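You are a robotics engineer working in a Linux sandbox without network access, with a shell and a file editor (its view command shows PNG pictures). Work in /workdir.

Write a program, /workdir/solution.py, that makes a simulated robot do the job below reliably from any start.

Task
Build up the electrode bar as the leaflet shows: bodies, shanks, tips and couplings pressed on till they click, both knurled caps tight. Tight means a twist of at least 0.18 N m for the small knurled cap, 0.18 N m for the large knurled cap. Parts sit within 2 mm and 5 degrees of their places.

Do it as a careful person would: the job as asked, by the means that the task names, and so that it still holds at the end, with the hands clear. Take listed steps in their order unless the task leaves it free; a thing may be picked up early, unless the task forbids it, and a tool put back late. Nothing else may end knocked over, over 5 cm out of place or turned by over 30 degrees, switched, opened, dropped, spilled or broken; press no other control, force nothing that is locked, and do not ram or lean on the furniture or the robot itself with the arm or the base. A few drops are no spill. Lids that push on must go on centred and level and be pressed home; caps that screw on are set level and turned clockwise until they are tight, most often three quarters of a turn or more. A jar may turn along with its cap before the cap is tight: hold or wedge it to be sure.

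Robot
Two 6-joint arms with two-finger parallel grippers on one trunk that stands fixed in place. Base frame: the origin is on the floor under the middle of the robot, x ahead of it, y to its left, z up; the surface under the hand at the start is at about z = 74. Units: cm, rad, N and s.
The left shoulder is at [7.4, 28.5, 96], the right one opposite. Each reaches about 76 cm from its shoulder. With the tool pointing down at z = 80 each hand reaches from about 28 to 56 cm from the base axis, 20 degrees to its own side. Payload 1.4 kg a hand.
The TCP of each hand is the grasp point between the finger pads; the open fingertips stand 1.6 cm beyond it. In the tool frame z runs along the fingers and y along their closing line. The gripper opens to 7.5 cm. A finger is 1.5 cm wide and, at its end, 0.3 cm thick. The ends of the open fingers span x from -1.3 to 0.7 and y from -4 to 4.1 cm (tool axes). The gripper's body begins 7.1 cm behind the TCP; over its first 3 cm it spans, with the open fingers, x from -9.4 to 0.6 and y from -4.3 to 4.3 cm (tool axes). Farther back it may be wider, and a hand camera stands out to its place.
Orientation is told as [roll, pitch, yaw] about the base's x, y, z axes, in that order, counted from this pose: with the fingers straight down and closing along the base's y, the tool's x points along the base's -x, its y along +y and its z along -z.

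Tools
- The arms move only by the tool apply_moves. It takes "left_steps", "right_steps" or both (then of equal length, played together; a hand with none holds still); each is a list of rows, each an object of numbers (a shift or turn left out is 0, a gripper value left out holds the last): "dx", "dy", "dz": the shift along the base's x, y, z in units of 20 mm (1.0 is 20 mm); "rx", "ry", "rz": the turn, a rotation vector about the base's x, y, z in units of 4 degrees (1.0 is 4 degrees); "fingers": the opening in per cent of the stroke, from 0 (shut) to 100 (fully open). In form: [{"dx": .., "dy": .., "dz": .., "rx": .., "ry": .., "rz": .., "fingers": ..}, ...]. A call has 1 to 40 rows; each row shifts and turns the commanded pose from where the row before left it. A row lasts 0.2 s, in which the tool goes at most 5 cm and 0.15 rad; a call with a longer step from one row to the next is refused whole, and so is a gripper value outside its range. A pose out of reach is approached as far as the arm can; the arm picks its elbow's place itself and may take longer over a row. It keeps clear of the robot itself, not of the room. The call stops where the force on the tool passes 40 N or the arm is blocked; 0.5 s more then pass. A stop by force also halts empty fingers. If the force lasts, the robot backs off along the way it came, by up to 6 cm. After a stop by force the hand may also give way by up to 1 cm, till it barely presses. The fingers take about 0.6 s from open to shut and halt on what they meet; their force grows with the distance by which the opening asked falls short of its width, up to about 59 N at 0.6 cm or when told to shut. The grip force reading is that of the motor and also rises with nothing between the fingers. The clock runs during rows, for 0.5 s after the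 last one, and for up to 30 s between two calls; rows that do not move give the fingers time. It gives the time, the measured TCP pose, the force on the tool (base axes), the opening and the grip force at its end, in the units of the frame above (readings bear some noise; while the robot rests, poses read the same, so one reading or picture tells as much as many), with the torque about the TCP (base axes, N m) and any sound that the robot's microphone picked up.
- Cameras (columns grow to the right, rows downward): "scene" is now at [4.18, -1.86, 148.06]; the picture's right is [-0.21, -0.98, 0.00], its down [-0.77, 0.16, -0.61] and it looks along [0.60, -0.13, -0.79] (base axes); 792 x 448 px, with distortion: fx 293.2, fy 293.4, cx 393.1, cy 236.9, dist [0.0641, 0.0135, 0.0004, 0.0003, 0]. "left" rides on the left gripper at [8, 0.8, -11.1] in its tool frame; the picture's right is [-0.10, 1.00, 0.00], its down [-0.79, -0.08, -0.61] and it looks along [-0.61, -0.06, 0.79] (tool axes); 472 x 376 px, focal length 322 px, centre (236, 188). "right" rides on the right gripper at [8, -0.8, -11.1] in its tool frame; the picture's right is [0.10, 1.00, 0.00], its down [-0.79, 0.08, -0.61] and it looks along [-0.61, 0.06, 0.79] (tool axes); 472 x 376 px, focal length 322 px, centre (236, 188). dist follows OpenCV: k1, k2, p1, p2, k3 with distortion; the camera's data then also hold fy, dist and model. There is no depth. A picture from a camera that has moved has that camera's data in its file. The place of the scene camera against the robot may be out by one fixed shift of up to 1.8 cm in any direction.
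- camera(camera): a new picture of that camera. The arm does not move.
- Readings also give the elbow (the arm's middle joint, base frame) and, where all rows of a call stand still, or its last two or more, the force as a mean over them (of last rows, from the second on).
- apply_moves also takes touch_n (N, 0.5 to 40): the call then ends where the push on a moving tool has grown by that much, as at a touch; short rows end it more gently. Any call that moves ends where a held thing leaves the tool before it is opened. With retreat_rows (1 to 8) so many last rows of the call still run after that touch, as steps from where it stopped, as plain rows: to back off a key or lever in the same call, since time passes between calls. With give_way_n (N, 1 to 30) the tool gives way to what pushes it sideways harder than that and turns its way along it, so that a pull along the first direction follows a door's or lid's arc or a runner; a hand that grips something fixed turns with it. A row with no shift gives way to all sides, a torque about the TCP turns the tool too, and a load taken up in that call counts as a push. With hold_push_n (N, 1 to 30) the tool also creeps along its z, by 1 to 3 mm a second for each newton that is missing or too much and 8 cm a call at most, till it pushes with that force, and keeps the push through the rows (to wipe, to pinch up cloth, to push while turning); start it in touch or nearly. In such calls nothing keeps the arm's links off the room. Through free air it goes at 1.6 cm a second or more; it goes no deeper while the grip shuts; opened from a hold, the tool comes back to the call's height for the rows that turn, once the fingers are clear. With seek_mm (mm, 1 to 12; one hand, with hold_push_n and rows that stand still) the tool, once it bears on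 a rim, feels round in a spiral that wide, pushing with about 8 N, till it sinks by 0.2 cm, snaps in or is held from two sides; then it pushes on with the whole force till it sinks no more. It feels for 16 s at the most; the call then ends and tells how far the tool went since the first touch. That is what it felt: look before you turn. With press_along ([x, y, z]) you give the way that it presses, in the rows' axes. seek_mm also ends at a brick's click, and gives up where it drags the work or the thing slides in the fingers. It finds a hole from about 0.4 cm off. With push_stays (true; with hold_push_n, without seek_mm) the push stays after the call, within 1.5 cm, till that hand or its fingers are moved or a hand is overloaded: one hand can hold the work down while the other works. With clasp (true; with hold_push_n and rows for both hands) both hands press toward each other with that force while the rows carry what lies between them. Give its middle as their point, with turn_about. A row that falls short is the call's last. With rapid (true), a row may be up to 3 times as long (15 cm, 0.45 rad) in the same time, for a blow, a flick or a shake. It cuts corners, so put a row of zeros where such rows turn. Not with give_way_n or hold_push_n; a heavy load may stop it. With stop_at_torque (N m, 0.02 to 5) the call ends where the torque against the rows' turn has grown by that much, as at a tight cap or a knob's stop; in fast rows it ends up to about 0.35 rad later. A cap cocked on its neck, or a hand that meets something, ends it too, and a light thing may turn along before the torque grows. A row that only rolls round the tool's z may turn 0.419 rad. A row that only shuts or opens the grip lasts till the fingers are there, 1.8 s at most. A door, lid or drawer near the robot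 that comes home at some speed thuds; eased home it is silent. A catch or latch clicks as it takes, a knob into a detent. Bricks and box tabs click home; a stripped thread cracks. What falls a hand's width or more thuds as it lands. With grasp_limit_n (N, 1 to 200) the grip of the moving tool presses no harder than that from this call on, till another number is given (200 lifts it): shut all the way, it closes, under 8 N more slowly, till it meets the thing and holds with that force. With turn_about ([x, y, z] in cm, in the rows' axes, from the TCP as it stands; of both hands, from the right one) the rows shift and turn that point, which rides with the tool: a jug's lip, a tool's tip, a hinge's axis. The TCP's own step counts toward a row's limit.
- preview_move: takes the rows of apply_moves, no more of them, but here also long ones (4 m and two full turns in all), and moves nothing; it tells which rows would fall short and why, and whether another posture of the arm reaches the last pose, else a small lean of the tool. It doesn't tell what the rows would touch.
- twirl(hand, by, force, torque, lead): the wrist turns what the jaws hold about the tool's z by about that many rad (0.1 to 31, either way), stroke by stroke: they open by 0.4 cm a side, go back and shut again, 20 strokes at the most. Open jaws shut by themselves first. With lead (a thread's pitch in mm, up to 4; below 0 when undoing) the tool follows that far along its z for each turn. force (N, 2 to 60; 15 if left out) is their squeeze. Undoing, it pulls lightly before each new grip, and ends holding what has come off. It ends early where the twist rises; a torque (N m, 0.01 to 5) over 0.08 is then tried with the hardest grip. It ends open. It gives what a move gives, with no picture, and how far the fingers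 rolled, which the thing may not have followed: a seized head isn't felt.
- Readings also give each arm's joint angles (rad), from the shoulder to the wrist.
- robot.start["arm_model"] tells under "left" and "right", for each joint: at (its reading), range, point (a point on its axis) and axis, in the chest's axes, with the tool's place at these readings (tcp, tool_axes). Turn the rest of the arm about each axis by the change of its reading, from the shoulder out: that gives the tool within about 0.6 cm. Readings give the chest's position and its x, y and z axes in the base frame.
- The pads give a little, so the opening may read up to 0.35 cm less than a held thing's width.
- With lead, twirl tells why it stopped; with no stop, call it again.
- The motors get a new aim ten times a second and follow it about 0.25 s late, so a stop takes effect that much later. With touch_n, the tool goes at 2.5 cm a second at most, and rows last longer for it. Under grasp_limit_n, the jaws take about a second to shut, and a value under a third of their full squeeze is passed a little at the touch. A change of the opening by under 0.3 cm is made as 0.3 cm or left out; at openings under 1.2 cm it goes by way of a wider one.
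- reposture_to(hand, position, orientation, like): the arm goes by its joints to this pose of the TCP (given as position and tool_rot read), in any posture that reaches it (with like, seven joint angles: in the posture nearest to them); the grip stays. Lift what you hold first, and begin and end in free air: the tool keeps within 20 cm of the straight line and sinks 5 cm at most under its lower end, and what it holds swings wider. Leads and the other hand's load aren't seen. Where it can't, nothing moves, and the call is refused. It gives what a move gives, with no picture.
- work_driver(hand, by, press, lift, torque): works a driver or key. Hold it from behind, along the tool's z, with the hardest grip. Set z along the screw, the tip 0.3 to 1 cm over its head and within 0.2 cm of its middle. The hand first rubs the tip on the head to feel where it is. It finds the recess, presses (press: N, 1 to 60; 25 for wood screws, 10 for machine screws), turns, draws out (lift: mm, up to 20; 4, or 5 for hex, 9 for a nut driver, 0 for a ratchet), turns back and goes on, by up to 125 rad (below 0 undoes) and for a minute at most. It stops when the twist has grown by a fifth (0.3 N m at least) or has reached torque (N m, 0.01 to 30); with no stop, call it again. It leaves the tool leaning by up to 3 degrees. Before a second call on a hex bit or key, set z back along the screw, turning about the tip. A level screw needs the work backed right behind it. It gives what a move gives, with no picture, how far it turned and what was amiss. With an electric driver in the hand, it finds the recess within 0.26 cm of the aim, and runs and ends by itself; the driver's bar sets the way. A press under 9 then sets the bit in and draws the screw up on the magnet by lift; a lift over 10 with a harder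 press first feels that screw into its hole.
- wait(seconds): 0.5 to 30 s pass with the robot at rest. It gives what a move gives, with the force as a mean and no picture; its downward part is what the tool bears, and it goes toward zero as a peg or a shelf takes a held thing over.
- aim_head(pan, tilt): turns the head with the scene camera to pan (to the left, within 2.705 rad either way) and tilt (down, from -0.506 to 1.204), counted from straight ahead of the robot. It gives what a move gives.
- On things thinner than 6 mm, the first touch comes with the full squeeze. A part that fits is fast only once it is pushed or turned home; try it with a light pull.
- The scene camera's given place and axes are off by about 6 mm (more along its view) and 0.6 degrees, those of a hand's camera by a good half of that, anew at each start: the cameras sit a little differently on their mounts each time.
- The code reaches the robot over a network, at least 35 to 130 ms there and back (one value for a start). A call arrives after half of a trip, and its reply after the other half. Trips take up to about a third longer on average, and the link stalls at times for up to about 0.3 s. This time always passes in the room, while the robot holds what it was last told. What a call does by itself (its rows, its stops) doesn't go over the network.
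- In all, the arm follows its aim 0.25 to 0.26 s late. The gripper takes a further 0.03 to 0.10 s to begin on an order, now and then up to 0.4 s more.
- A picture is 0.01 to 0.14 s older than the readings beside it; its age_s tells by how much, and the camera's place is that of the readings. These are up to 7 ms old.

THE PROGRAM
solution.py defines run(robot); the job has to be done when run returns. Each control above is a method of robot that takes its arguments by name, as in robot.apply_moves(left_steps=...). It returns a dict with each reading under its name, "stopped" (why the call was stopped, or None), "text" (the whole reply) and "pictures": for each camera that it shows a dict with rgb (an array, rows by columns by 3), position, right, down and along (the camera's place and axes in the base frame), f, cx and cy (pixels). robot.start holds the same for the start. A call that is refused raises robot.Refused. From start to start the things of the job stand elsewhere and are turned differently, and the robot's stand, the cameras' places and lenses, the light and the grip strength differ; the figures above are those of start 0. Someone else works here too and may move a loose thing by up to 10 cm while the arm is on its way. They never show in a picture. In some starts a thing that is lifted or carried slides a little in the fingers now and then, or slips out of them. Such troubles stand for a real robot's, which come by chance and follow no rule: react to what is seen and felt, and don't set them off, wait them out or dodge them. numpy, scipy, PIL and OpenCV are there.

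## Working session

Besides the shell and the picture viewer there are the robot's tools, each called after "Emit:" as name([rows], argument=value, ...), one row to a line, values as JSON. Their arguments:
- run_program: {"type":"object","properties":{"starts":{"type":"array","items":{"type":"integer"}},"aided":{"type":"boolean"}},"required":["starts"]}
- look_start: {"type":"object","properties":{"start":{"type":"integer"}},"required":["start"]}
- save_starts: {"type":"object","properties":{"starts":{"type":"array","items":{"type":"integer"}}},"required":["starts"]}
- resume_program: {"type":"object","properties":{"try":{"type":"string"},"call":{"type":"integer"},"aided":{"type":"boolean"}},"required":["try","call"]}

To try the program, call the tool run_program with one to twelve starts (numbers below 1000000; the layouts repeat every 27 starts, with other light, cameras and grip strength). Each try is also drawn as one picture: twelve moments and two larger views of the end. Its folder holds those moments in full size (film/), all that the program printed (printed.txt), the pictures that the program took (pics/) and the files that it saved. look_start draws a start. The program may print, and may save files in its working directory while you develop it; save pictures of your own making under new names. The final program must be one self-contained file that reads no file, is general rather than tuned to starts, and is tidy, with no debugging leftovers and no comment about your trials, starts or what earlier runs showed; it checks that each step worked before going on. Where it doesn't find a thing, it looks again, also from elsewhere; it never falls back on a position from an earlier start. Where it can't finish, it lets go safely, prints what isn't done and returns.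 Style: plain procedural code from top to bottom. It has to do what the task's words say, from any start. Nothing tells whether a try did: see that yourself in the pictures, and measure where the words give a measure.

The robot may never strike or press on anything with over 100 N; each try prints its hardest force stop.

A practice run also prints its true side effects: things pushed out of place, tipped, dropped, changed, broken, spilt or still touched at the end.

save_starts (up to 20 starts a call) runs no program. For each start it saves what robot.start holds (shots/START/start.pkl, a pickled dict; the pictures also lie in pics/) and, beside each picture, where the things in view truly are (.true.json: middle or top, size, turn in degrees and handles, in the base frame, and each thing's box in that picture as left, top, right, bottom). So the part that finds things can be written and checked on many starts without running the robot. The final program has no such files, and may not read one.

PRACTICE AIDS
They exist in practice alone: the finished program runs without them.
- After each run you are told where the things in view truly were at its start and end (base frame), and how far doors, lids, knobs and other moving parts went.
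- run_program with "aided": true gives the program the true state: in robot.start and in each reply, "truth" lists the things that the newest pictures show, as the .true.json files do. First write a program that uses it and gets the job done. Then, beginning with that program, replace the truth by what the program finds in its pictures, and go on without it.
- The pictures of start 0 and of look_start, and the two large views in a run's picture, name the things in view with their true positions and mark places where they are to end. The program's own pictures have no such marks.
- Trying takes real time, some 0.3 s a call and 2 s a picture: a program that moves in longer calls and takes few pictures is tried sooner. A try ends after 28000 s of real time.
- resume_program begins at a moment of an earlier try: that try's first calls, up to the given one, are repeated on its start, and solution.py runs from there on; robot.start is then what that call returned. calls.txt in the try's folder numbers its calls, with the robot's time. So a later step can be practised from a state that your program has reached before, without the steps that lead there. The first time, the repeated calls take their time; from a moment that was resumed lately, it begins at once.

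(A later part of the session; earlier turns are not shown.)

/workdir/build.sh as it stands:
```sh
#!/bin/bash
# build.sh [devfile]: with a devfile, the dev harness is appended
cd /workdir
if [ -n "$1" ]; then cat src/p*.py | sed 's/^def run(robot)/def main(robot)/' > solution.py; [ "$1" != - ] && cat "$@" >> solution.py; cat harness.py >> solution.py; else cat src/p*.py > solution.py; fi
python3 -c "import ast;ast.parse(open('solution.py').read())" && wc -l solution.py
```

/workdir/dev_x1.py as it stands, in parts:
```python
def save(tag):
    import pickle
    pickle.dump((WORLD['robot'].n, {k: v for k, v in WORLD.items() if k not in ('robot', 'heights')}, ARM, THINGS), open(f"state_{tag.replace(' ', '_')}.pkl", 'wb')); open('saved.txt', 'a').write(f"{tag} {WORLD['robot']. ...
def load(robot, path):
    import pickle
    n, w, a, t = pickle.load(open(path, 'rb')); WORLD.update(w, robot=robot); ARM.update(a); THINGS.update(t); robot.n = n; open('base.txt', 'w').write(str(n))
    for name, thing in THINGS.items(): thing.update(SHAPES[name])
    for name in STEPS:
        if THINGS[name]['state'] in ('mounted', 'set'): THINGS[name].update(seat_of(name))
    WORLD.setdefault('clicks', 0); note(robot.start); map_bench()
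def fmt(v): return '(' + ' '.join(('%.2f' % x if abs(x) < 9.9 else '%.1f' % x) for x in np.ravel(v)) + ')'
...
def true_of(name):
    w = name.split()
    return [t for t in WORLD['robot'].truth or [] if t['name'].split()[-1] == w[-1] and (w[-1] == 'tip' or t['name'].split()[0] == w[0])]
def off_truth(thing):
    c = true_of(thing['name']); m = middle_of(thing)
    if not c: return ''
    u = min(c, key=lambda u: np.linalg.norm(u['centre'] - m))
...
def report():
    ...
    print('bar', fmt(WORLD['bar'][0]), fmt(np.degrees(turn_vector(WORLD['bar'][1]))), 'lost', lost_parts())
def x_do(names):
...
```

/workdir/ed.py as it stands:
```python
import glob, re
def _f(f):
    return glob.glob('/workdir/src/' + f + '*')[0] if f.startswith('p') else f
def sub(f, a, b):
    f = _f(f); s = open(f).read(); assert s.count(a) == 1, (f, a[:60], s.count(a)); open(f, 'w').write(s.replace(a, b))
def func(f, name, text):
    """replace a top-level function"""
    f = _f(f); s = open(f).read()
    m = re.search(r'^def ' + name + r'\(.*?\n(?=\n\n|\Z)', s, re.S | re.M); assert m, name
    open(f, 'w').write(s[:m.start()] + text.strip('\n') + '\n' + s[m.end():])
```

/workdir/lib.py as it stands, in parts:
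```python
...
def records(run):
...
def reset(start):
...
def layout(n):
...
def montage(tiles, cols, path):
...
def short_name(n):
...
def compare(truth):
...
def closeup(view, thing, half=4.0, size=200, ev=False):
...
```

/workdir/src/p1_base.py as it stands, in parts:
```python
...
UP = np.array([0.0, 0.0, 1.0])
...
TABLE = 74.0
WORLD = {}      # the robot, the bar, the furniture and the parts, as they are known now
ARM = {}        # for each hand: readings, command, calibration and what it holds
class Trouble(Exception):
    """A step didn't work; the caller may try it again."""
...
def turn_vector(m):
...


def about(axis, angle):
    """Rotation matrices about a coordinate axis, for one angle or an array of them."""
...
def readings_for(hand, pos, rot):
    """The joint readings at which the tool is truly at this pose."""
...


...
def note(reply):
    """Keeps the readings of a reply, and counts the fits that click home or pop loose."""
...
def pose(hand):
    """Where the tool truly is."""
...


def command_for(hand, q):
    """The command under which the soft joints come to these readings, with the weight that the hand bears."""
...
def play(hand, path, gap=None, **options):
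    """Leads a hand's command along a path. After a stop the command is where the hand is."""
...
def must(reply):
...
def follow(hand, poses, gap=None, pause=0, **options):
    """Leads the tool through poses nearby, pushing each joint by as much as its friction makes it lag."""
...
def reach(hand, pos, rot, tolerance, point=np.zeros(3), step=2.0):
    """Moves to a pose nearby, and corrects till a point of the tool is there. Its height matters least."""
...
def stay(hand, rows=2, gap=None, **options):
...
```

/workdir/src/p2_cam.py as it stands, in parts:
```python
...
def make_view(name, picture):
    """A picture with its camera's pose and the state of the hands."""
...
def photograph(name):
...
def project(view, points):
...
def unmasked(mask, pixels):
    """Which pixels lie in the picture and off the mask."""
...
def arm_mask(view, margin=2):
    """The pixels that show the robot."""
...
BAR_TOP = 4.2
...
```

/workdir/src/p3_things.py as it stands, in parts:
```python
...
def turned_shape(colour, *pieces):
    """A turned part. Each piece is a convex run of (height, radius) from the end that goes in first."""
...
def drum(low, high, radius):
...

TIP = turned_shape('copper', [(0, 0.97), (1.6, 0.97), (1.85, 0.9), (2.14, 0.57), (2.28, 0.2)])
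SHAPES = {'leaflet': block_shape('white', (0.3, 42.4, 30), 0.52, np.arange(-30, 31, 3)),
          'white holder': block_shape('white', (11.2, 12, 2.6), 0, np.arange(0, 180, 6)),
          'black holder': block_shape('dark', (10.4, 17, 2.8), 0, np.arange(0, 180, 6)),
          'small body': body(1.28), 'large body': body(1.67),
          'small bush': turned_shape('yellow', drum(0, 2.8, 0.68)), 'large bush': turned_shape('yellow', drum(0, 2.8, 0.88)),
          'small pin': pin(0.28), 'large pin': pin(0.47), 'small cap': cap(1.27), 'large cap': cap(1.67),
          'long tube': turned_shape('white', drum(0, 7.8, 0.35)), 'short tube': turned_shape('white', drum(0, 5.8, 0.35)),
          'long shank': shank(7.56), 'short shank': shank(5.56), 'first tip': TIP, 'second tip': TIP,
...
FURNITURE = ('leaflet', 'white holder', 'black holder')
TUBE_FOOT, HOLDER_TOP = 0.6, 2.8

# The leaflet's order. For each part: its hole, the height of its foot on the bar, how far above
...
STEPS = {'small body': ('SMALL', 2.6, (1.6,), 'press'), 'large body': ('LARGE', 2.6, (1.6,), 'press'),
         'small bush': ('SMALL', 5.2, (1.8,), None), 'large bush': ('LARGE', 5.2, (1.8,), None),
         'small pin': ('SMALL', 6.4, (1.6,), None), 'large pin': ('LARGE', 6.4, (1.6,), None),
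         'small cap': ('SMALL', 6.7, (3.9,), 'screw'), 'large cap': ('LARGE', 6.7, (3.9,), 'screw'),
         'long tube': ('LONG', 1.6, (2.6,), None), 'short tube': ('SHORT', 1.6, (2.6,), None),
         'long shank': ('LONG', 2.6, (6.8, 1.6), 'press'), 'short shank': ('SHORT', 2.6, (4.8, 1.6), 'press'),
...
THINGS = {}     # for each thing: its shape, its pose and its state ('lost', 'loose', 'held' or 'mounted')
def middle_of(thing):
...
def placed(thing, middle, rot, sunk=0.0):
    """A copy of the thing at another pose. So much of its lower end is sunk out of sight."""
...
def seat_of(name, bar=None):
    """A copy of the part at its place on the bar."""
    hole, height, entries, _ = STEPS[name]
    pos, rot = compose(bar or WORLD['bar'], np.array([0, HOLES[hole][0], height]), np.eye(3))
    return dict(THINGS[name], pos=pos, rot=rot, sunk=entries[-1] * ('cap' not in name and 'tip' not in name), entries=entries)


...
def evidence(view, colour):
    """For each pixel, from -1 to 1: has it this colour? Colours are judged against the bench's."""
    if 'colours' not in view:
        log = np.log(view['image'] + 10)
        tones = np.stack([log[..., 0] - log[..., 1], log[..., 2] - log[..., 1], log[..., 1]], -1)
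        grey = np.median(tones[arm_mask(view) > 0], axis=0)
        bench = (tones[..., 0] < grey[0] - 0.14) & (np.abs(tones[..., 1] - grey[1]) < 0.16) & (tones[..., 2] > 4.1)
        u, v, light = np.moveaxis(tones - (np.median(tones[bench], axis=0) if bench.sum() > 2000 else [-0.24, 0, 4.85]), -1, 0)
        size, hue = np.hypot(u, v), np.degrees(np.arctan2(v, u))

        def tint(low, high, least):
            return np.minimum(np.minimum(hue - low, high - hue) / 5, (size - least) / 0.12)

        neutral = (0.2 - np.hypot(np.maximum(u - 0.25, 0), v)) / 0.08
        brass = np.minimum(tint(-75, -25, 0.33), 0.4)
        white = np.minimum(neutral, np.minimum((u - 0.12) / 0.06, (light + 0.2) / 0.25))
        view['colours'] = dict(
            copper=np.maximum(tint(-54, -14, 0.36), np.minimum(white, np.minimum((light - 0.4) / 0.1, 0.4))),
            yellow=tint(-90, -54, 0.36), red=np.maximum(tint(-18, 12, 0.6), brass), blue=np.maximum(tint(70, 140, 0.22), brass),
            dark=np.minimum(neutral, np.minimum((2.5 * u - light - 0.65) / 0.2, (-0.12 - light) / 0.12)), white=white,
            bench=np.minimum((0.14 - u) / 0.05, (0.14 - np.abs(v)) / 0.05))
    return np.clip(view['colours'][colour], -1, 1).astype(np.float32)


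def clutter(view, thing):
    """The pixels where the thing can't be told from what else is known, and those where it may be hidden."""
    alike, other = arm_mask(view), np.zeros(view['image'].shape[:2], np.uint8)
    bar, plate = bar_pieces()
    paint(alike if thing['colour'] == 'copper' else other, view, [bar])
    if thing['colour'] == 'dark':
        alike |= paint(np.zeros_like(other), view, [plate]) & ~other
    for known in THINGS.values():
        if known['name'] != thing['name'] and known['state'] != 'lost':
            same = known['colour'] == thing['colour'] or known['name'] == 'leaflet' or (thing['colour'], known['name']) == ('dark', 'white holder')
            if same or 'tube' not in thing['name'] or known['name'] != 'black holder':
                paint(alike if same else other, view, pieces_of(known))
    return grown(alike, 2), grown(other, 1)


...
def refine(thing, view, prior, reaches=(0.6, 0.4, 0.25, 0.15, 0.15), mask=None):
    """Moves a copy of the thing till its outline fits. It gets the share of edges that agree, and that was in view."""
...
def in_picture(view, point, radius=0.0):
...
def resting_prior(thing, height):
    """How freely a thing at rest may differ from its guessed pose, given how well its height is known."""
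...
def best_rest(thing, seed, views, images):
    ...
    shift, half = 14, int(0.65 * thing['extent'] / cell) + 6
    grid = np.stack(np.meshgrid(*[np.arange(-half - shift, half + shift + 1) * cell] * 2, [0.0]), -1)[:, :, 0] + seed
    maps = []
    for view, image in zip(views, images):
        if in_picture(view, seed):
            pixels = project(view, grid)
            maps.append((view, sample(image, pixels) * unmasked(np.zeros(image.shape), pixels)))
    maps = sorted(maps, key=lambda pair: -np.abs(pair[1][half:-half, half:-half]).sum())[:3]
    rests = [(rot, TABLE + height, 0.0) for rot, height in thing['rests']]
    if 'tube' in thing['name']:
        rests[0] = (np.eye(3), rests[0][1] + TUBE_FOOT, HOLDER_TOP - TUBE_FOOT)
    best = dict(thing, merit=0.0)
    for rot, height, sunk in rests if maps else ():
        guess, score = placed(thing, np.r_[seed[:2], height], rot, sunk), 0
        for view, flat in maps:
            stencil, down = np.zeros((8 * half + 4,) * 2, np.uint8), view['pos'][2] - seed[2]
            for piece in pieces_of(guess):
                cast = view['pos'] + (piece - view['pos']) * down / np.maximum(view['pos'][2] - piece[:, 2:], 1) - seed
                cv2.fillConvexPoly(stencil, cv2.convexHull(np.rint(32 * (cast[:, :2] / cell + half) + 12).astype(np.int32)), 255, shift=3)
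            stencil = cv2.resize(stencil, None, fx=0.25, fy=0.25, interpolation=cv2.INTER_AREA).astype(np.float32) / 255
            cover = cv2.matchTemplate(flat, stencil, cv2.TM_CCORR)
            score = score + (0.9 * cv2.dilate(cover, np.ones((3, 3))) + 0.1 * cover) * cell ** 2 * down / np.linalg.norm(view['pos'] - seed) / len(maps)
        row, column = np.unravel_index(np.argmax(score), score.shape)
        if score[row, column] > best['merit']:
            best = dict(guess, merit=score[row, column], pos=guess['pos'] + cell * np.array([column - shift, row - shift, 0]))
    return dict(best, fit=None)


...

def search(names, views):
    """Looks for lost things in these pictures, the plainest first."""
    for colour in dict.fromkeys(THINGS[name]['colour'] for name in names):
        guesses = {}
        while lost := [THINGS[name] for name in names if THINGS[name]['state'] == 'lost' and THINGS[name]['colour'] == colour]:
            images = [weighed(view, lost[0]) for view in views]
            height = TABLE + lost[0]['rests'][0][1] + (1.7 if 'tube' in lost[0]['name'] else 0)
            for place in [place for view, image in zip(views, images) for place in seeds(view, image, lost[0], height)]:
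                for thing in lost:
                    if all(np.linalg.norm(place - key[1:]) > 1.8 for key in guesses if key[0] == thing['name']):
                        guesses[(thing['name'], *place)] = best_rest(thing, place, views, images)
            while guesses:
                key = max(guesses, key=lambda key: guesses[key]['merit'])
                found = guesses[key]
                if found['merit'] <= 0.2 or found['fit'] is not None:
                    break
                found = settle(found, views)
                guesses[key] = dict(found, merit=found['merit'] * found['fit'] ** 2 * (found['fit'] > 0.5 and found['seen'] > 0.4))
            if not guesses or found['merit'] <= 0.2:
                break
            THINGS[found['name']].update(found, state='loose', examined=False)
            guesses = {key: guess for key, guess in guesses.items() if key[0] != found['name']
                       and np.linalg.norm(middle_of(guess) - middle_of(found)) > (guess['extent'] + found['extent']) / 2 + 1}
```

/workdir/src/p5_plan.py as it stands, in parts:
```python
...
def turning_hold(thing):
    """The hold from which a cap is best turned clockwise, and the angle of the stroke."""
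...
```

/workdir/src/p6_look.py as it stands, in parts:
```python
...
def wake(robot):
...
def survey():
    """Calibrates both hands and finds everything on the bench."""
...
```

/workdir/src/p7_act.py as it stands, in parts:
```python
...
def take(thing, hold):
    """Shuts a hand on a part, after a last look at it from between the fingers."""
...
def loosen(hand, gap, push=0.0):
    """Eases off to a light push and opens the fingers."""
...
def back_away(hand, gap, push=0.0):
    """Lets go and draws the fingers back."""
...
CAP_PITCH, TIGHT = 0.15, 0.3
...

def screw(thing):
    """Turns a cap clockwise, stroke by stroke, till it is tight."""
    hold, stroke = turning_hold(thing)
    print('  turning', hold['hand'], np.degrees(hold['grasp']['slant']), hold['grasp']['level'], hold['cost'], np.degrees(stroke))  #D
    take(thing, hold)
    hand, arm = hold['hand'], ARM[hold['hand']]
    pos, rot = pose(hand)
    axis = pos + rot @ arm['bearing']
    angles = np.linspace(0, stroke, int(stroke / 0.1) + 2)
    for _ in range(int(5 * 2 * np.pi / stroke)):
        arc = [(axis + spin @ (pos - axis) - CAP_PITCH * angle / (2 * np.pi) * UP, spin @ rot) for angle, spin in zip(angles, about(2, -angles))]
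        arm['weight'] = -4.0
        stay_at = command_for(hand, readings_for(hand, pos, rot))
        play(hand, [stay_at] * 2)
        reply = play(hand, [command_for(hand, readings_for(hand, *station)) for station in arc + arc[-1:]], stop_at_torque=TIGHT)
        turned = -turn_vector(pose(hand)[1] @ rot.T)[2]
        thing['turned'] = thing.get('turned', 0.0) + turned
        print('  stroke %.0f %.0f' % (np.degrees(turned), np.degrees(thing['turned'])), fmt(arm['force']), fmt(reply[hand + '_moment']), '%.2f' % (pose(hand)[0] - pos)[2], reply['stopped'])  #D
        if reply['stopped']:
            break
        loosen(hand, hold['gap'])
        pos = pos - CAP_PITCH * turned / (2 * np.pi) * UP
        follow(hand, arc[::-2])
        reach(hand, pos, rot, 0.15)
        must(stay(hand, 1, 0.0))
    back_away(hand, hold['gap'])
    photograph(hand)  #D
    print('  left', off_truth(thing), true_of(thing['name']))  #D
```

View /workdir/tmp/a.png

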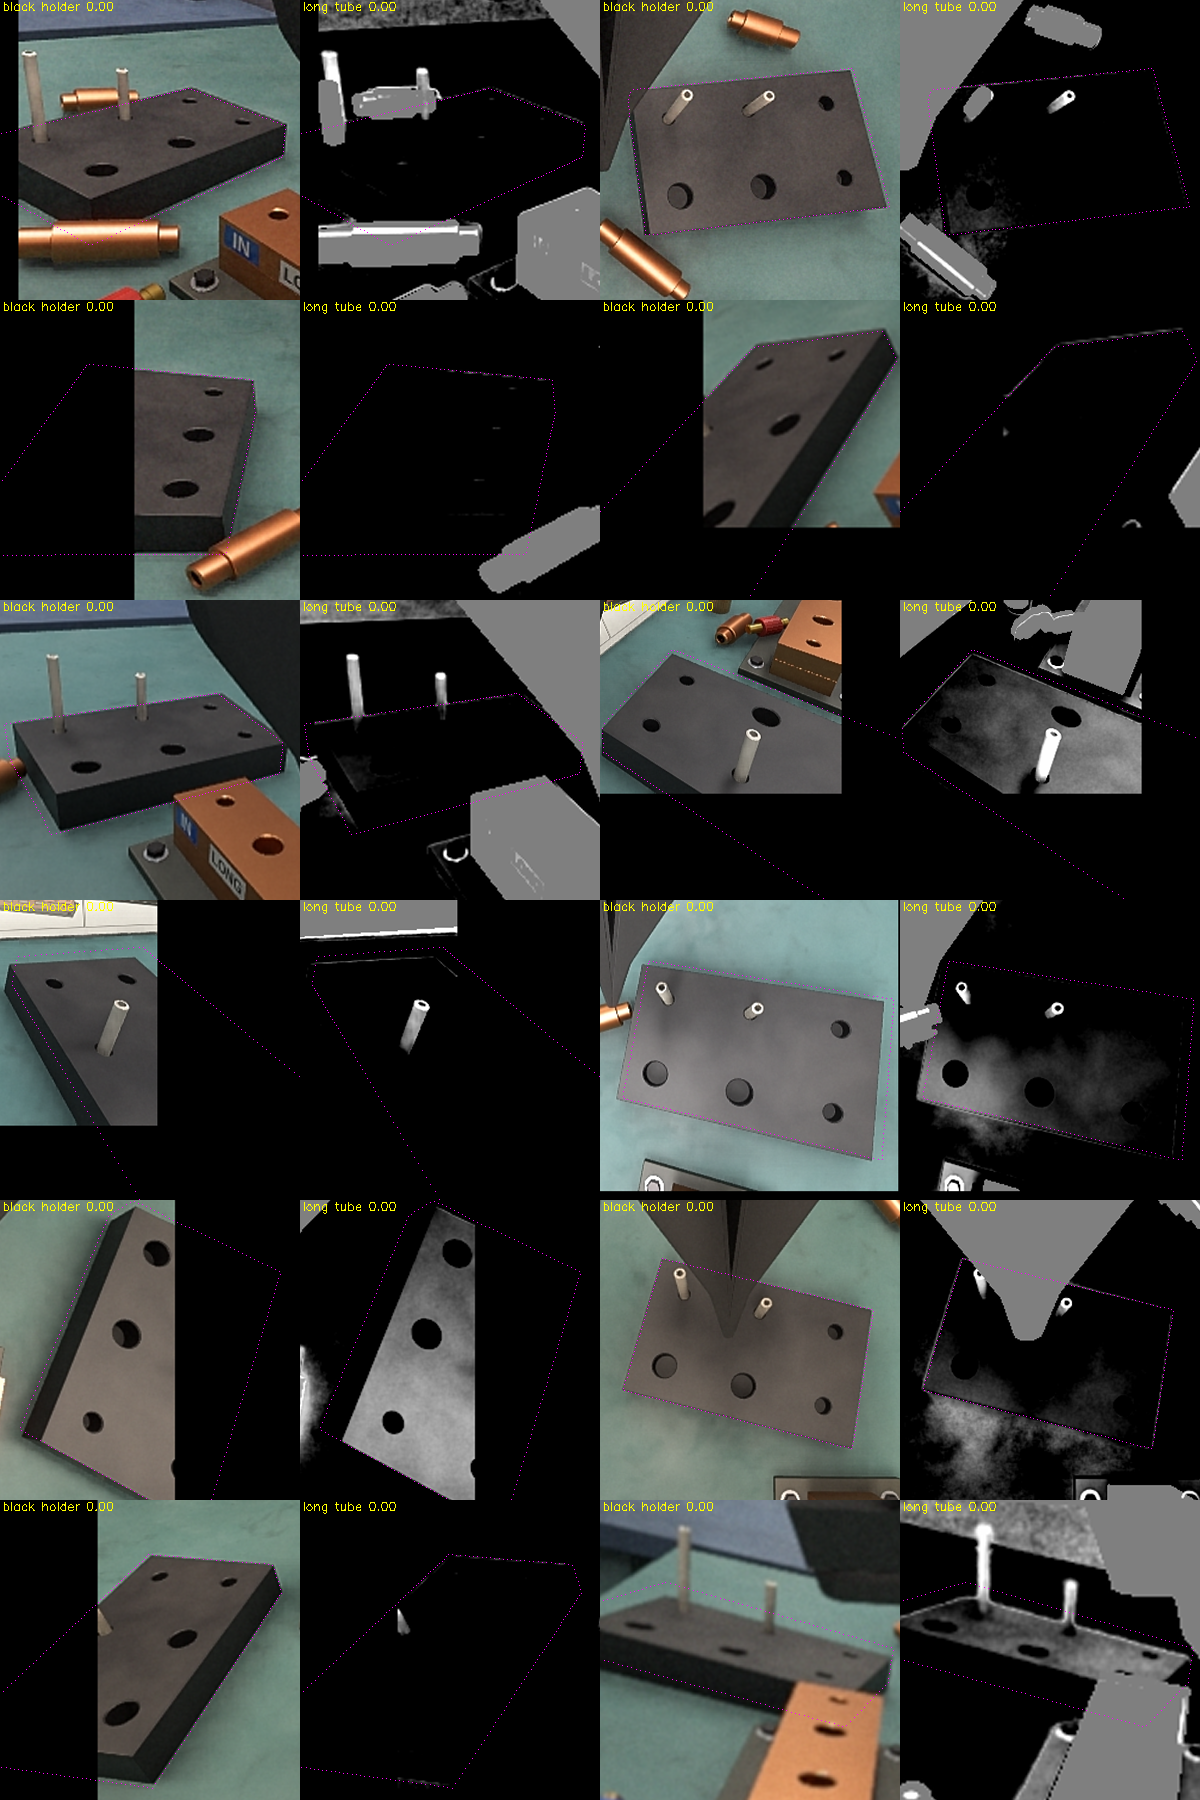

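```bash
cd /workdir && cat > tmp/e2.py <<'EOF'
from ed import *
sub('p3', """        view['colours'] = dict(
""", """        pale = np.where(np.minimum(neutral, u - 0.12) > 0, light, -1.0).astype(np.float32)
        narrow = pale - cv2.morphologyEx(pale, cv2.MORPH_OPEN, np.ones((29, 29), np.uint8))
        view['colours'] = dict(
            beige=np.minimum(np.minimum(neutral, (u - 0.12) / 0.06), np.minimum((narrow - 0.2) / 0.15, (light + 0.6) / 0.25)),
""")
sub('p3', "turned_shape('white', drum(0, 7.8, 0.35)), 'short tube': turned_shape('white',", "turned_shape('beige', drum(0, 7.8, 0.35)), 'short tube': turned_shape('beige',")
sub('p3', "TUBE_FOOT, HOLDER_TOP = 0.6, 2.8\n", "TUBE_HOLES = {'long tube': (-2.8, -6.0), 'short tube': (-2.8, 0.0)}\nTUBE_FOOT, HOLDER_TOP = 0.6, 2.8\n")
sub('p3', """    rests = [(rot, TABLE + height, 0.0) for rot, height in thing['rests']]
    if 'tube' in thing['name']:
        rests[0] = (np.eye(3), rests[0][1] + TUBE_FOOT, HOLDER_TOP - TUBE_FOOT)
    best = dict(thing, merit=0.0)
    for rot, height, sunk in rests if maps else ():
        guess, score = placed(thing, np.r_[seed[:2], height], rot, sunk), 0
""", """    best = dict(thing, merit=0.0)
    for rot, height in thing['rests'] if maps else ():
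        guess, score = placed(thing, np.r_[seed[:2], TABLE + height], rot), 0
""")
sub('p3', "def search(names, views):", '''def in_holder(tube):
    """The tube in its hole of the black holder, which may stand either way round."""
    holder = THINGS['black holder']
    for way in (1, -1) if holder['state'] != 'lost' else ():
        foot = np.r_[holder['pos'][:2] + way * holder['rot'][:2, :2] @ TUBE_HOLES[tube['name']], TABLE + TUBE_FOOT]
        yield dict(tube, pos=foot, rot=np.eye(3), sunk=HOLDER_TOP - TUBE_FOOT, merit=50.0, fit=None)


def search(names, views):''')
sub('p3', """            height = TABLE + lost[0]['rests'][0][1] + (1.7 if 'tube' in lost[0]['name'] else 0)
""", """            height = TABLE + lost[0]['rests'][-1][1]
            for guess in [guess for thing in lost if thing['name'] in TUBE_HOLES for guess in in_holder(thing)]:
                guesses.setdefault((guess['name'], *guess['pos']), guess)
""")
sub('p3', "same = known['colour'] == thing['colour'] or known['name'] == 'leaflet' or (thing['colour'], known['name']) == ('dark', 'white holder')",
 "same = known['colour'] in (thing['colour'], 'white' if thing['colour'] in ('dark', 'beige') else '') or known['name'] == 'leaflet'")
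sub('p3', "[(0, 0.97)", "[(0, 0.97)")
EOF
python3 tmp/e2.py
cat >> lib.py <<'EOF'
def survey_views(run):
    R = records(run)
    n, w, a, t = pickle.load(open(f'/workdir/runs/{run}/state_survey.pkl', 'rb'))
    reset(R[0][2]); WORLD.update(w, robot=_R); THINGS.clear(); THINGS.update(t); WORLD['clicks'] = 0
    for h in a: ARM[h].update({k: a[h][k] for k in ('offset', 'shift', 'mount')})
    for name, x in THINGS.items(): x.update(SHAPES[name])
    views = []
    for i, (name, k, r) in enumerate(R[1:n + 1], 1):
        note(r)
        if name != 'camera' or k['camera'] == 'scene': continue
        v = make_view(k['camera'], r['pictures'][k['camera']]); v['raw'] = r['pictures'][k['camera']]['rgb']; v['n'] = i; views.append(v)
    truth = {}
    for name, k, r in R[:n + 1]:
        for t in r.get('truth') or []: truth[(t['name'], tuple(np.round(np.array(t['centre']) / 2)))] = t
    return views, list(truth.values())
EOF
cat > tmp/t2.py <<'EOF'
from lib import *
import time
tiles = []
for run in ('014_start1', '014_start4', '012_start3'):
    views, truth = survey_views(run)
    for k in STEPS: THINGS[k]['state'] = 'lost'
    t0 = time.time(); search(list(STEPS), views); print(run, time.time() - t0)
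    compare(truth)
    for k in TUBE_HOLES:
        H = THINGS[k]
        own = [v for v in views if H['state'] != 'lost' and in_picture(v, middle_of(H)) and unmasked(arm_mask(v), project(v, middle_of(H)[None]))[0]]
        for v in (own * 4)[:4]:
            f = refine(H, v, resting_prior(H, .05))
            tiles.append(closeup(v, f, 5, 160))
            tiles.append(closeup(v, f, 5, 160, ev=True))
montage(tiles, 8, 'tmp/a.png')
EOF
python3 tmp/t2.py | cut -c1-150 | grep -v "body\|bush\|shank\|tip"
```

```text
014_start1 28.161315441131592
leaflet        [ 73.14 -14.96  87.1 ] fit 0.85 seen 1.00 axis [ 0.5  -0.04  0.87] 
white holder   [ 53.93 -39.55  75.29] fit 0.91 seen 1.00 axis [-0.  0.  1.] err [-0.07 -0.55 -0.01] dir 1.00
black holder   [50.6  17.67 75.4 ] fit 0.95 seen 1.00 axis [0. 0. 1.] err [ 0.1  -0.43  0.  ] dir 1.00
small pin      [ 40.56 -41.55  76.09] fit 0.90 seen 1.00 axis [-0.  0.  1.] err [-0.24 -0.45 -0.01] dir 1.00
large pin      [ 41.96 -48.81  76.08] fit 0.85 seen 1.00 axis [-0. -0.  1.] err [-0.34 -0.71 -0.02] dir 1.00
small cap      [ 35.12 -28.76  75.41] fit 0.69 seen 1.00 axis [0. 0. 1.] err [-0.18 -0.46  0.01] dir 1.00
large cap      [ 42.19 -31.36  75.41] fit 0.75 seen 1.00 axis [-0. -0.  1.] err [-0.11 -0.46  0.01] dir 1.00
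long tube      [44.15 19.76 78.51] fit 1.00 seen 1.00 axis [ 0. -0.  1.] err [-0.05 -0.24  0.01] dir 1.00
short tube     [50.14 20.61 77.5 ] fit 0.88 seen 1.00 axis [0. 0. 1.] err [ 0.04 -0.29 -0.  ] dir 1.00
blue coupling  [32.85 -1.57 74.99] fit 0.96 seen 1.00 axis [-0.84  0.54  0.  ] err [ 0.15 -0.27 -0.01] dir 1.00
red coupling   [39.95  4.31 74.99] fit 0.95 seen 1.00 axis [1.   0.04 0.  ] err [ 0.15 -0.19 -0.01] dir 1.00
014_start4 34.959872245788574
leaflet        [71.93  8.21 87.09] fit 0.81 seen 1.00 axis [ 0.5  -0.01  0.87] 
white holder   [ 53.74 -29.39  75.3 ] fit 0.84 seen 1.00 axis [-0.  0.  1.] 
black holder   [49.33 24.8  75.32] fit 0.91 seen 1.00 axis [ 0. -0.  1.] err [ 0.33 -0.1  -0.08] dir 1.00
small pin      [38.48 23.78 74.62] fit 0.58 seen 0.67 axis [-0.89 -0.45  0.  ] err [-31.02  46.68  -1.48] dir 0.00
large pin      [ 37.6  -27.32  76.09] fit 0.82 seen 1.00 axis [ 0. -0.  1.] err [-0.4  -0.12 -0.01] dir 1.00
small cap      [59.1   4.48 75.42] fit 0.64 seen 1.00 axis [-0.  0.  1.] err [ 0.4  -0.42  0.02] dir 1.00
large cap      [ 38.19 -14.79  75.42] fit 0.60 seen 1.00 axis [0. 0. 1.] err [-0.11 -0.19  0.02] dir 1.00
long tube      [43.19 27.34 78.51] fit 0.78 seen 1.00 axis [-0.  0.  1.] err [ 0.19 -0.26  0.01] dir 1.00
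short tube     [49.3  27.58 77.48] fit 0.72 seen 1.00 axis [-0.  0.  1.] err [ 0.3  -0.12 -0.02] dir 1.00
blue coupling  [32.82 10.12 75.  ] fit 0.82 seen 1.00 axis [-0.6 -0.8  0. ] err [ 0.52 -0.18  0.  ] dir -1.00
red coupling   [52.82  8.16 75.5 ] fit 0.74 seen 0.97 axis [-0.58 -0.82 -0.01] err [ 0.42 -0.14 -0.3 ] dir 0.00
012_start3 30.442887783050537
leaflet        [77.82 -8.28 87.09] fit 0.73 seen 1.00 axis [0.5  0.01 0.87] 
white holder   [ 54.56 -39.6   75.27] fit 0.80 seen 1.00 axis [-0.  0.  1.] 
black holder   [41.33 14.39 75.4 ] fit 0.86 seen 1.00 axis [ 0. -0.  1.] 
small pin      [ 60.58 -22.87  76.09] fit 0.79 seen 1.00 axis [-0.  0.  1.] err [ 0.68 -0.37 -0.01] dir 1.00
large pin      [ 69.51 -32.39  76.09] fit 0.63 seen 1.00 axis [-0.  0.  1.] err [ 0.91 -0.39 -0.01] dir 1.00
small cap      [33.96 -0.19 75.42] fit 0.75 seen 1.00 axis [ 0. -0.  1.] err [ 0.46 -0.29  0.02] dir 1.00
large cap      [ 38.33 -52.84  75.4 ] fit 0.56 seen 1.00 axis [-0. -0.  1.] err [ 0.03 -1.14 -0.  ] dir 1.00
long tube      [35.91 18.61 78.5 ] fit 0.83 seen 1.00 axis [-0.  0.  1.] err [-0.19 -0.29  0.  ] dir 1.00
short tube     [41.95 17.25 77.5 ] fit 0.75 seen 1.00 axis [-0.  0.  1.] err [-0.05 -0.25  0.  ] dir 1.00
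blue coupling  [40.11 -9.48 74.98] fit 0.85 seen 1.00 axis [ 0.16 -0.99  0.  ] err [ 0.41 -0.38 -0.02] dir 1.00
red coupling   [ 56.53 -16.83  74.97] fit 0.91 seen 1.00 axis [0.85 0.52 0.  ] err [ 0.53 -0.33 -0.03] dir 1.00
```

View /workdir/tmp/a.png

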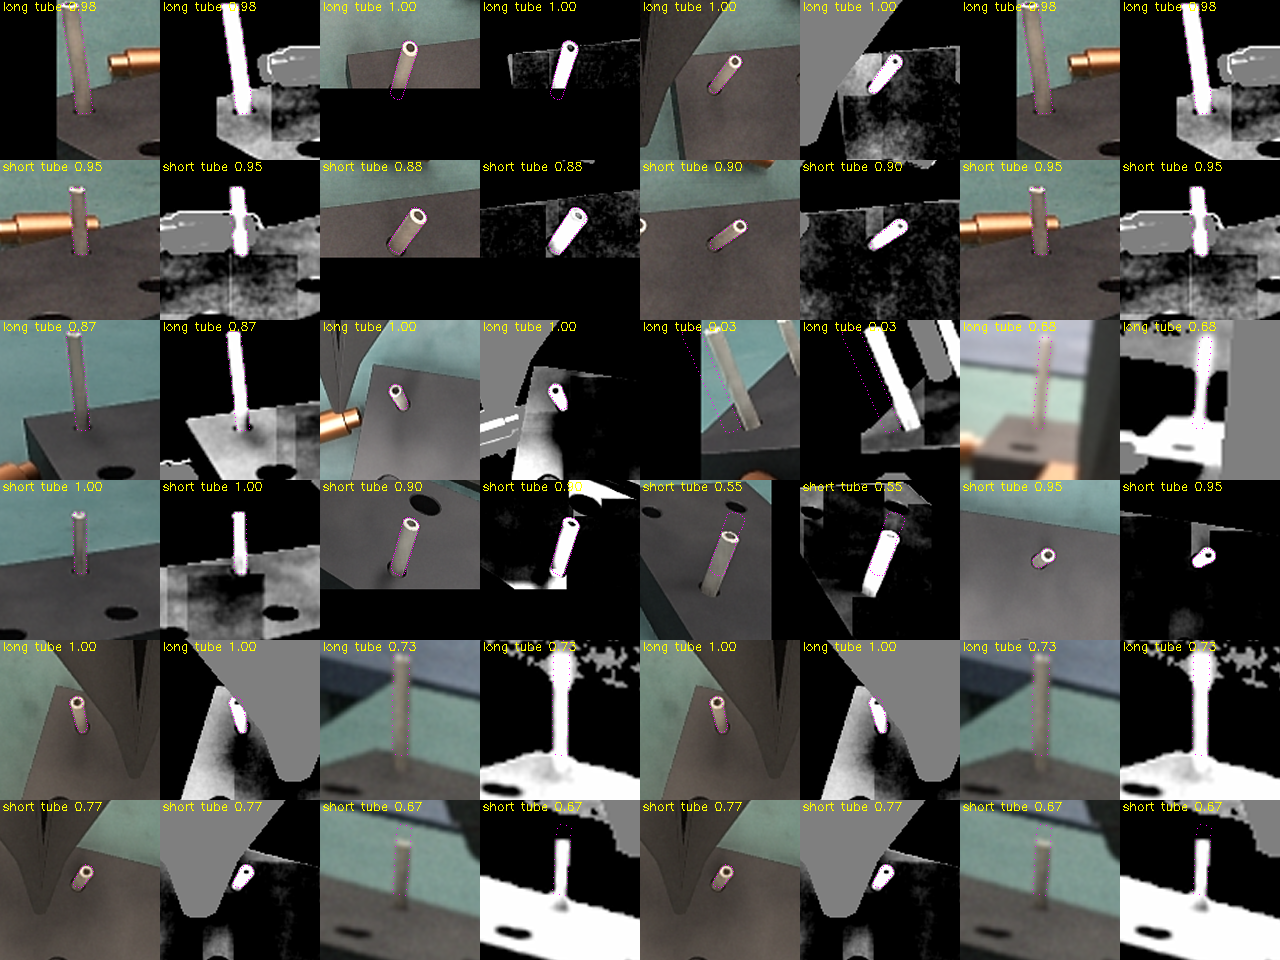

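```bash
cd /workdir && cat > tmp/t1.py <<'EOF'
from lib import *
import collections
c = collections.defaultdict(list)
for n in range(20):
    for t in layout(n): c[short_name(t['name'])].append((t['tilt'], round(t['centre'][2], 1)))
for k, v in c.items(): print(k, dict(collections.Counter(v)))
EOF
python3 tmp/t1.py
cat > tmp/e3.py <<'EOF'
from ed import *
func('p7', 'screw', '''
def screw(thing):
    """Turns a cap clockwise, stroke by stroke. Where the twist rises, it goes on by small steps till the cap is tight."""
    hold, stroke = turning_hold(thing)
    print('  turning', hold['hand'], np.degrees(hold['grasp']['slant']), hold['grasp']['level'], hold['cost'], np.degrees(stroke))  #D
    take(thing, hold)
    hand, arm = hold['hand'], ARM[hold['hand']]
    pos, rot = pose(hand)
    axis = pos + rot @ arm['bearing']
    angles = np.arange(0, stroke, 0.05)
    twist = 0.0
    for _ in range(int(5 * 2 * np.pi / stroke)):
        arc = [(axis + spin @ (pos - axis), spin @ rot) for spin in about(2, -angles)]
        arm['weight'] = -4.0
        commands = [command_for(hand, readings_for(hand, *station)) for station in arc]
        play(hand, commands[:1])
        if play(hand, commands[::2] + commands[-1:], stop_at_torque=TIGHT)['stopped']:
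            done = int(-turn_vector(pose(hand)[1] @ rot.T)[2] / 0.05)
            for command in commands[done + 1:done + 11]:
                twist = max(twist, play(hand, [command] * 3)[hand + '_moment'][2])
                print('    twist', twist, fmt(arm['force']))  #D
                if twist > 1.4 * TIGHT:
                    break
        turned = -turn_vector(pose(hand)[1] @ rot.T)[2]
        thing['turned'] = thing.get('turned', 0.0) + turned
        print('  stroke %.0f %.0f' % (np.degrees(turned), np.degrees(thing['turned'])), fmt(arm['force']), '%.2f' % (pose(hand)[0] - pos)[2])  #D
        if twist > 1.15 * TIGHT:
            break
        loosen(hand, hold['gap'])
        follow(hand, arc[int(turned / 0.05)::-3])
        pos = pos - CAP_PITCH * turned / (2 * np.pi) * UP
        reach(hand, pos, rot, 0.15)
        must(stay(hand, 1, 0.0))
    back_away(hand, hold['gap'])
    photograph(hand)  #D
    print('  left', off_truth(thing), true_of(thing['name']))  #D
    if twist < TIGHT:
        raise Trouble(f"the {thing['name']} doesn't get tight")
''')
sub('p3', "'long tube': ('LONG', 1.6, (2.6,), None), 'short tube': ('SHORT', 1.6, (2.6,), None)", "'long tube': ('LONG', 1.6, (2.6, 1.0), None), 'short tube': ('SHORT', 1.6, (2.6, 1.0), None)")
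sub('p3', """sunk=entries[-1] * ('cap' not in name and 'tip' not in name), entries""", """sunk=max(entries) * ('tube' in name) or entries[-1] * ('cap' not in name and 'tip' not in name), entries""")
EOF
python3 tmp/e3.py
cat > dev_m.py <<'EOF'
def main(robot):
    wake(robot); survey(); report(); save('survey')
    x_do(list(STEPS)[8:])
EOF
./build.sh dev_x1.py dev_m.py
```

```text
long tube {(0, 78.5): 17}
short tube {(0, 77.5): 13}
small bush {(0, 75.4): 20}
small pin {(0, 76.1): 16, (0, 76.9): 3, (1, 77.1): 1}
large bush {(0, 75.4): 20}
large pin {(0, 76.1): 19}
long shank {(90, 75.9): 1, (90, 75.1): 19}
tip {(0, 75.1): 39}
short shank {(90, 75.1): 18, (91, 75.1): 1, (99, 75.4): 1}
small body {(90, 75.3): 17, (99, 75.5): 1}
small cap {(0, 75.4): 20}
large body {(90, 75.7): 19}
large cap {(0, 75.4): 20}
blue coupling {(90, 75.0): 18, (97, 75.1): 1, (99, 75.1): 1}
red coupling {(90, 75.0): 19, (90, 75.8): 1}
black holder {(0, 75.4): 10}
white holder {(0, 75.3): 5}
1801 solution.py
```

```bash
cd /workdir && cat > tmp/e4.py <<'EOF'
from ed import *
sub('p3', """        row, column = np.unravel_index(np.argmax(score), score.shape)
""", """        score *= 1 if (rot[2, 2] > 0.8) != thing['name'].endswith(('body', 'shank', 'coupling')) else 0.7
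        row, column = np.unravel_index(np.argmax(score), score.shape)
""")
sub('p3', """    return dict(THINGS[name], pos=pos, rot=rot, sunk=max(entries) * ('tube' in name) or entries[-1] * ('cap' not in name and 'tip' not in name), entries=entries)""",
"""    sunk = entries[0] if name.endswith(('bush', 'pin')) else max(BAR_TOP - height, 0.0)
    return dict(THINGS[name], pos=pos, rot=rot, sunk=sunk, entries=entries)""")
EOF
python3 tmp/e4.py; ./build.sh dev_x1.py dev_m.py
```

```text
1803 solution.py
```

Emit:
run_program(starts=[1,2,3,5], aided=true)

```text
start 1: the program ran to its end; ended at 941 s after 658 calls; force stops 0; side effects: el tip long is still touched; picture: runs/025_start1/film.png
truly, at the start (base frame, cm): long water tube middle [44.2, 20.0, 78.5], turned -82.0 degrees; short water tube middle [50.1, 20.9, 77.5], turned -82.0 degrees; small insulating bush middle [33.6, 13.2, 75.4], turned 108.0 degrees; small ceramic pin middle [40.8, -41.1, 76.1], turned -112.0 degrees; large insulating bush middle [57.5, -0.9, 75.4], turned -105.0 degrees; large ceramic pin middle [42.3, -48.1, 76.1], turned -52.0 degrees; long copper shank middle [42.5, 10.1, 75.1], turned -36.0 degrees; domed welding tip middle [70.0, 11.4, 75.1], turned 151.0 degrees; short copper shank middle [52.4, 28.4, 75.1], turned -18.0 degrees; domed welding tip middle [32.8, 6.7, 75.1], turned -144.0 degrees; small knurled cap middle [35.3, -28.3, 75.4], turned 118.0 degrees; large electrode body middle [58.9, -25.3, 75.7], turned -128.0 degrees; large knurled cap middle [42.3, -30.9, 75.4], turned -171.0 degrees; blue water coupling middle [32.7, -1.3, 75.0], turned -33.0 degrees; red water coupling middle [39.8, 4.5, 75.0], turned -177.0 degrees; black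 shank holder middle [50.5, 18.1, 75.4], turned -82.0 degrees
truly, at the end (base frame, cm): small insulating bush middle [33.6, 13.2, 75.4], turned 108.0 degrees; small ceramic pin middle [40.8, -41.1, 76.1], turned -112.0 degrees; large insulating bush middle [57.5, -0.9, 75.4], turned -105.0 degrees; large ceramic pin middle [42.3, -48.1, 76.1], turned -52.0 degrees; long copper shank middle [48.0, -1.8, 80.4], turned 69.0 degrees; domed welding tip middle [48.4, -2.2, 87.2], turned 119.0 degrees; short copper shank middle [48.0, -20.2, 79.4], turned -99.0 degrees; domed welding tip middle [32.8, 6.7, 75.1], turned -144.0 degrees; small electrode body middle [64.8, -40.3, 75.3], turned -109.0 degrees; small knurled cap middle [35.3, -28.3, 75.4], turned 118.0 degrees; large electrode body middle [58.9, -25.3, 75.7], turned -128.0 degrees; large knurled cap middle [42.3, -30.9, 75.4], turned -171.0 degrees; blue water coupling middle [32.7, -1.3, 75.0], turned -33.0 degrees; red water coupling middle [39.8, 4.5, 75.0], turned -177.0 degrees; black shank holder middle [50.5, 18.1, 75.4], turned -82.0 degrees; leaflet middle [75.0, -14.6, 87.3], turned -94.0 degrees

start 2: the program ran to its end; ended at 865 s after 621 calls; force stops 0; side effects: el tip short is still touched; picture: runs/025_start2/film.png
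truly, at the start (base frame, cm): long water tube middle [48.1, 16.2, 78.5], turned -92.0 degrees; short water tube middle [54.1, 16.0, 77.5], turned -92.0 degrees; small insulating bush middle [56.8, 3.5, 75.4], turned -40.0 degrees; small ceramic pin middle [39.1, -18.4, 76.1], turned -145.0 degrees; large insulating bush middle [37.7, -4.8, 75.4], turned 48.0 degrees; long copper shank middle [56.7, -4.0, 75.1], turned 29.0 degrees; domed welding tip middle [53.8, 23.3, 75.1], turned -149.0 degrees; short copper shank middle [61.7, -17.3, 75.1], turned 27.0 degrees; domed welding tip middle [39.3, 7.6, 75.1], turned -15.0 degrees; small knurled cap middle [49.6, -53.6, 75.4], turned -73.0 degrees; large electrode body middle [31.0, -25.2, 75.7], turned 18.0 degrees; large knurled cap middle [56.7, -19.5, 75.4], turned -57.0 degrees; blue water coupling middle [38.4, 19.5, 75.0], turned 23.0 degrees; red water coupling middle [50.7, 7.0, 75.0], turned 89.0 degrees; white stem holder middle [54.0, -39.0, 75.3], turned -90.0 degrees; black shank holder middle [54.0, 13.2, 75.4], turned -92.0 degrees
truly, at the end (base frame, cm): small insulating bush middle [56.8, 3.5, 75.4], turned -40.0 degrees; small ceramic pin middle [39.1, -18.4, 76.1], turned -145.0 degrees; large insulating bush middle [37.7, -4.8, 75.4], turned 48.0 degrees; large ceramic pin middle [61.9, -30.7, 76.1], turned -117.0 degrees; long copper shank middle [48.0, -1.8, 80.4], turned 79.0 degrees; short copper shank middle [48.0, -20.2, 79.4], turned 127.0 degrees; domed welding tip middle [48.3, -1.7, 87.2], turned -72.0 degrees; small electrode body middle [55.3, -26.6, 75.3], turned 131.0 degrees; small knurled cap middle [49.6, -53.6, 75.4], turned -73.0 degrees; large electrode body middle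 [31.0, -25.2, 75.7], turned 18.0 degrees; large knurled cap middle [56.7, -19.5, 75.4], turned -57.0 degrees; red water coupling middle [50.7, 7.0, 75.0], turned 89.0 degrees; black shank holder middle [54.0, 13.2, 75.4], turned -92.0 degrees; leaflet middle [78.8, -8.6, 87.3], turned -83.0 degrees; white stem holder middle [54.0, -39.0, 75.3], turned -90.0 degrees

start 3: the program ran to its end; ended at 865 s after 621 calls; force stops 0; side effects: el tip long is still touched; picture: runs/025_start3/film.png
truly, at the start (base frame, cm): long water tube middle [36.1, 18.9, 78.5], turned -103.0 degrees; short water tube middle [42.0, 17.5, 77.5], turned -103.0 degrees; small insulating bush middle [57.0, -28.3, 75.4], turned -35.0 degrees; small ceramic pin middle [59.9, -22.5, 76.1], turned 0.0 degrees; large insulating bush middle [62.9, -16.1, 75.4], turned 136.0 degrees; large ceramic pin middle [68.6, -32.0, 76.1], turned -53.0 degrees; long copper shank middle [53.3, 29.2, 75.1], turned -56.0 degrees; domed welding tip middle [64.4, -9.9, 75.1], turned 137.0 degrees; short copper shank middle [32.4, -14.5, 75.1], turned -117.0 degrees; domed welding tip middle [38.0, -18.8, 75.1], turned 40.0 degrees; small electrode body middle [55.6, -6.1, 75.3], turned -60.0 degrees; small knurled cap middle [33.5, 0.1, 75.4], turned -55.0 degrees; large electrode body middle [32.7, -19.6, 75.7], turned 101.0 degrees; large knurled cap middle [38.3, -51.7, 75.4], turned 98.0 degrees; blue water coupling middle [39.7, -9.1, 75.0], turned 99.0 degrees; red water coupling middle [56.0, -16.5, 75.0], turned -149.0 degrees
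truly, at the end (base frame, cm): short water tube middle [48.0, -20.2, 78.2], turned 162.0 degrees; large insulating bush middle [62.9, -16.1, 75.4], turned 136.0 degrees; long copper shank middle [48.0, -1.8, 80.4], turned 140.0 degrees; domed welding tip middle [49.0, -1.6, 87.5], turned 124.0 degrees; short copper shank middle [48.0, -20.2, 79.4], turned -135.0 degrees; domed welding tip middle [38.0, -18.8, 75.1], turned 40.0 degrees; small electrode body middle [55.6, -6.1, 75.3], turned -60.0 degrees; small knurled cap middle [33.5, 0.1, 75.4], turned -55.0 degrees; large electrode body middle [32.7, -19.6, 75.7], turned 101.0 degrees; blue water coupling middle [39.7, -9.1, 75.0], turned 99.0 degrees; red water coupling middle [56.0, -16.5, 75.0], turned -149.0 degrees; black shank holder middle [41.3, 14.8, 75.4], turned -103.0 degrees; leaflet middle [78.8, -8.1, 87.3], turned -89.0 degrees; white stem holder middle [54.0, -39.0, 75.3], turned -90.0 degrees

start 5: the program ran to its end; ended at 840 s after 574 calls; force stops 0; side effects: el tip long is still touched; picture: runs/025_start5/film.png
truly, at the start (base frame, cm): long water tube middle [42.6, 36.9, 78.5], turned -84.0 degrees; small insulating bush middle [36.2, 14.0, 75.4], turned 178.0 degrees; small ceramic pin middle [57.4, 4.3, 76.1], turned 132.0 degrees; large insulating bush middle [36.0, -3.9, 75.4], turned -167.0 degrees; large ceramic pin middle [46.8, -17.2, 76.1], turned 67.0 degrees; long copper shank middle [60.9, 4.7, 75.1], turned -104.0 degrees; domed welding tip middle [35.3, 6.4, 75.1], turned -150.0 degrees; short copper shank middle [62.9, 37.9, 75.1], turned 166.0 degrees; domed welding tip middle [33.5, 28.4, 75.1], turned -76.0 degrees; small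 electrode body middle [44.2, -26.2, 75.3], turned 102.0 degrees; small knurled cap middle [62.4, -6.9, 75.4], turned -81.0 degrees; large electrode body middle [48.0, -11.9, 75.7], turned -83.0 degrees; large knurled cap middle [64.2, -19.2, 75.4], turned -32.0 degrees; blue water coupling middle [55.5, 9.0, 75.0], turned 106.0 degrees; red water coupling middle [55.2, 28.3, 75.0], turned -30.0 degrees; black shank holder middle [48.8, 34.8, 75.4], turned -84.0 degrees
truly, at the end (base frame, cm): long water tube middle [48.0, 18.2, 79.2], turned -45.0 degrees; small insulating bush middle [36.2, 14.0, 75.4], turned 178.0 degrees; small ceramic pin middle [54.4, 2.5, 74.7], turned 127.0 degrees; large insulating bush middle [36.0, -3.9, 75.4], turned -167.0 degrees; large ceramic pin middle [46.8, -17.2, 76.1], turned 67.0 degrees; long copper shank middle [48.0, 18.2, 80.4], turned 63.0 degrees; domed welding tip middle [48.6, 17.9, 87.4], turned -37.0 degrees; short copper shank middle [48.0, -0.2, 79.4], turned -137.0 degrees; domed welding tip middle [33.5, 28.4, 75.1], turned -76.0 degrees; small electrode body middle [44.2, -26.2, 75.3], turned 102.0 degrees; small knurled cap middle [62.4, -6.9, 75.4], turned -81.0 degrees; large electrode body middle [48.0, -11.9, 75.7], turned -83.0 degrees; large knurled cap middle [64.2, -19.2, 75.4], turned -32.0 degrees; blue water coupling middle [55.5, 9.0, 75.0], turned 106.0 degrees; red water coupling middle [55.2, 28.3, 75.0], turned -30.0 degrees; black shank holder middle [48.8, 34.8, 75.4], turned -84.0 degrees
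```

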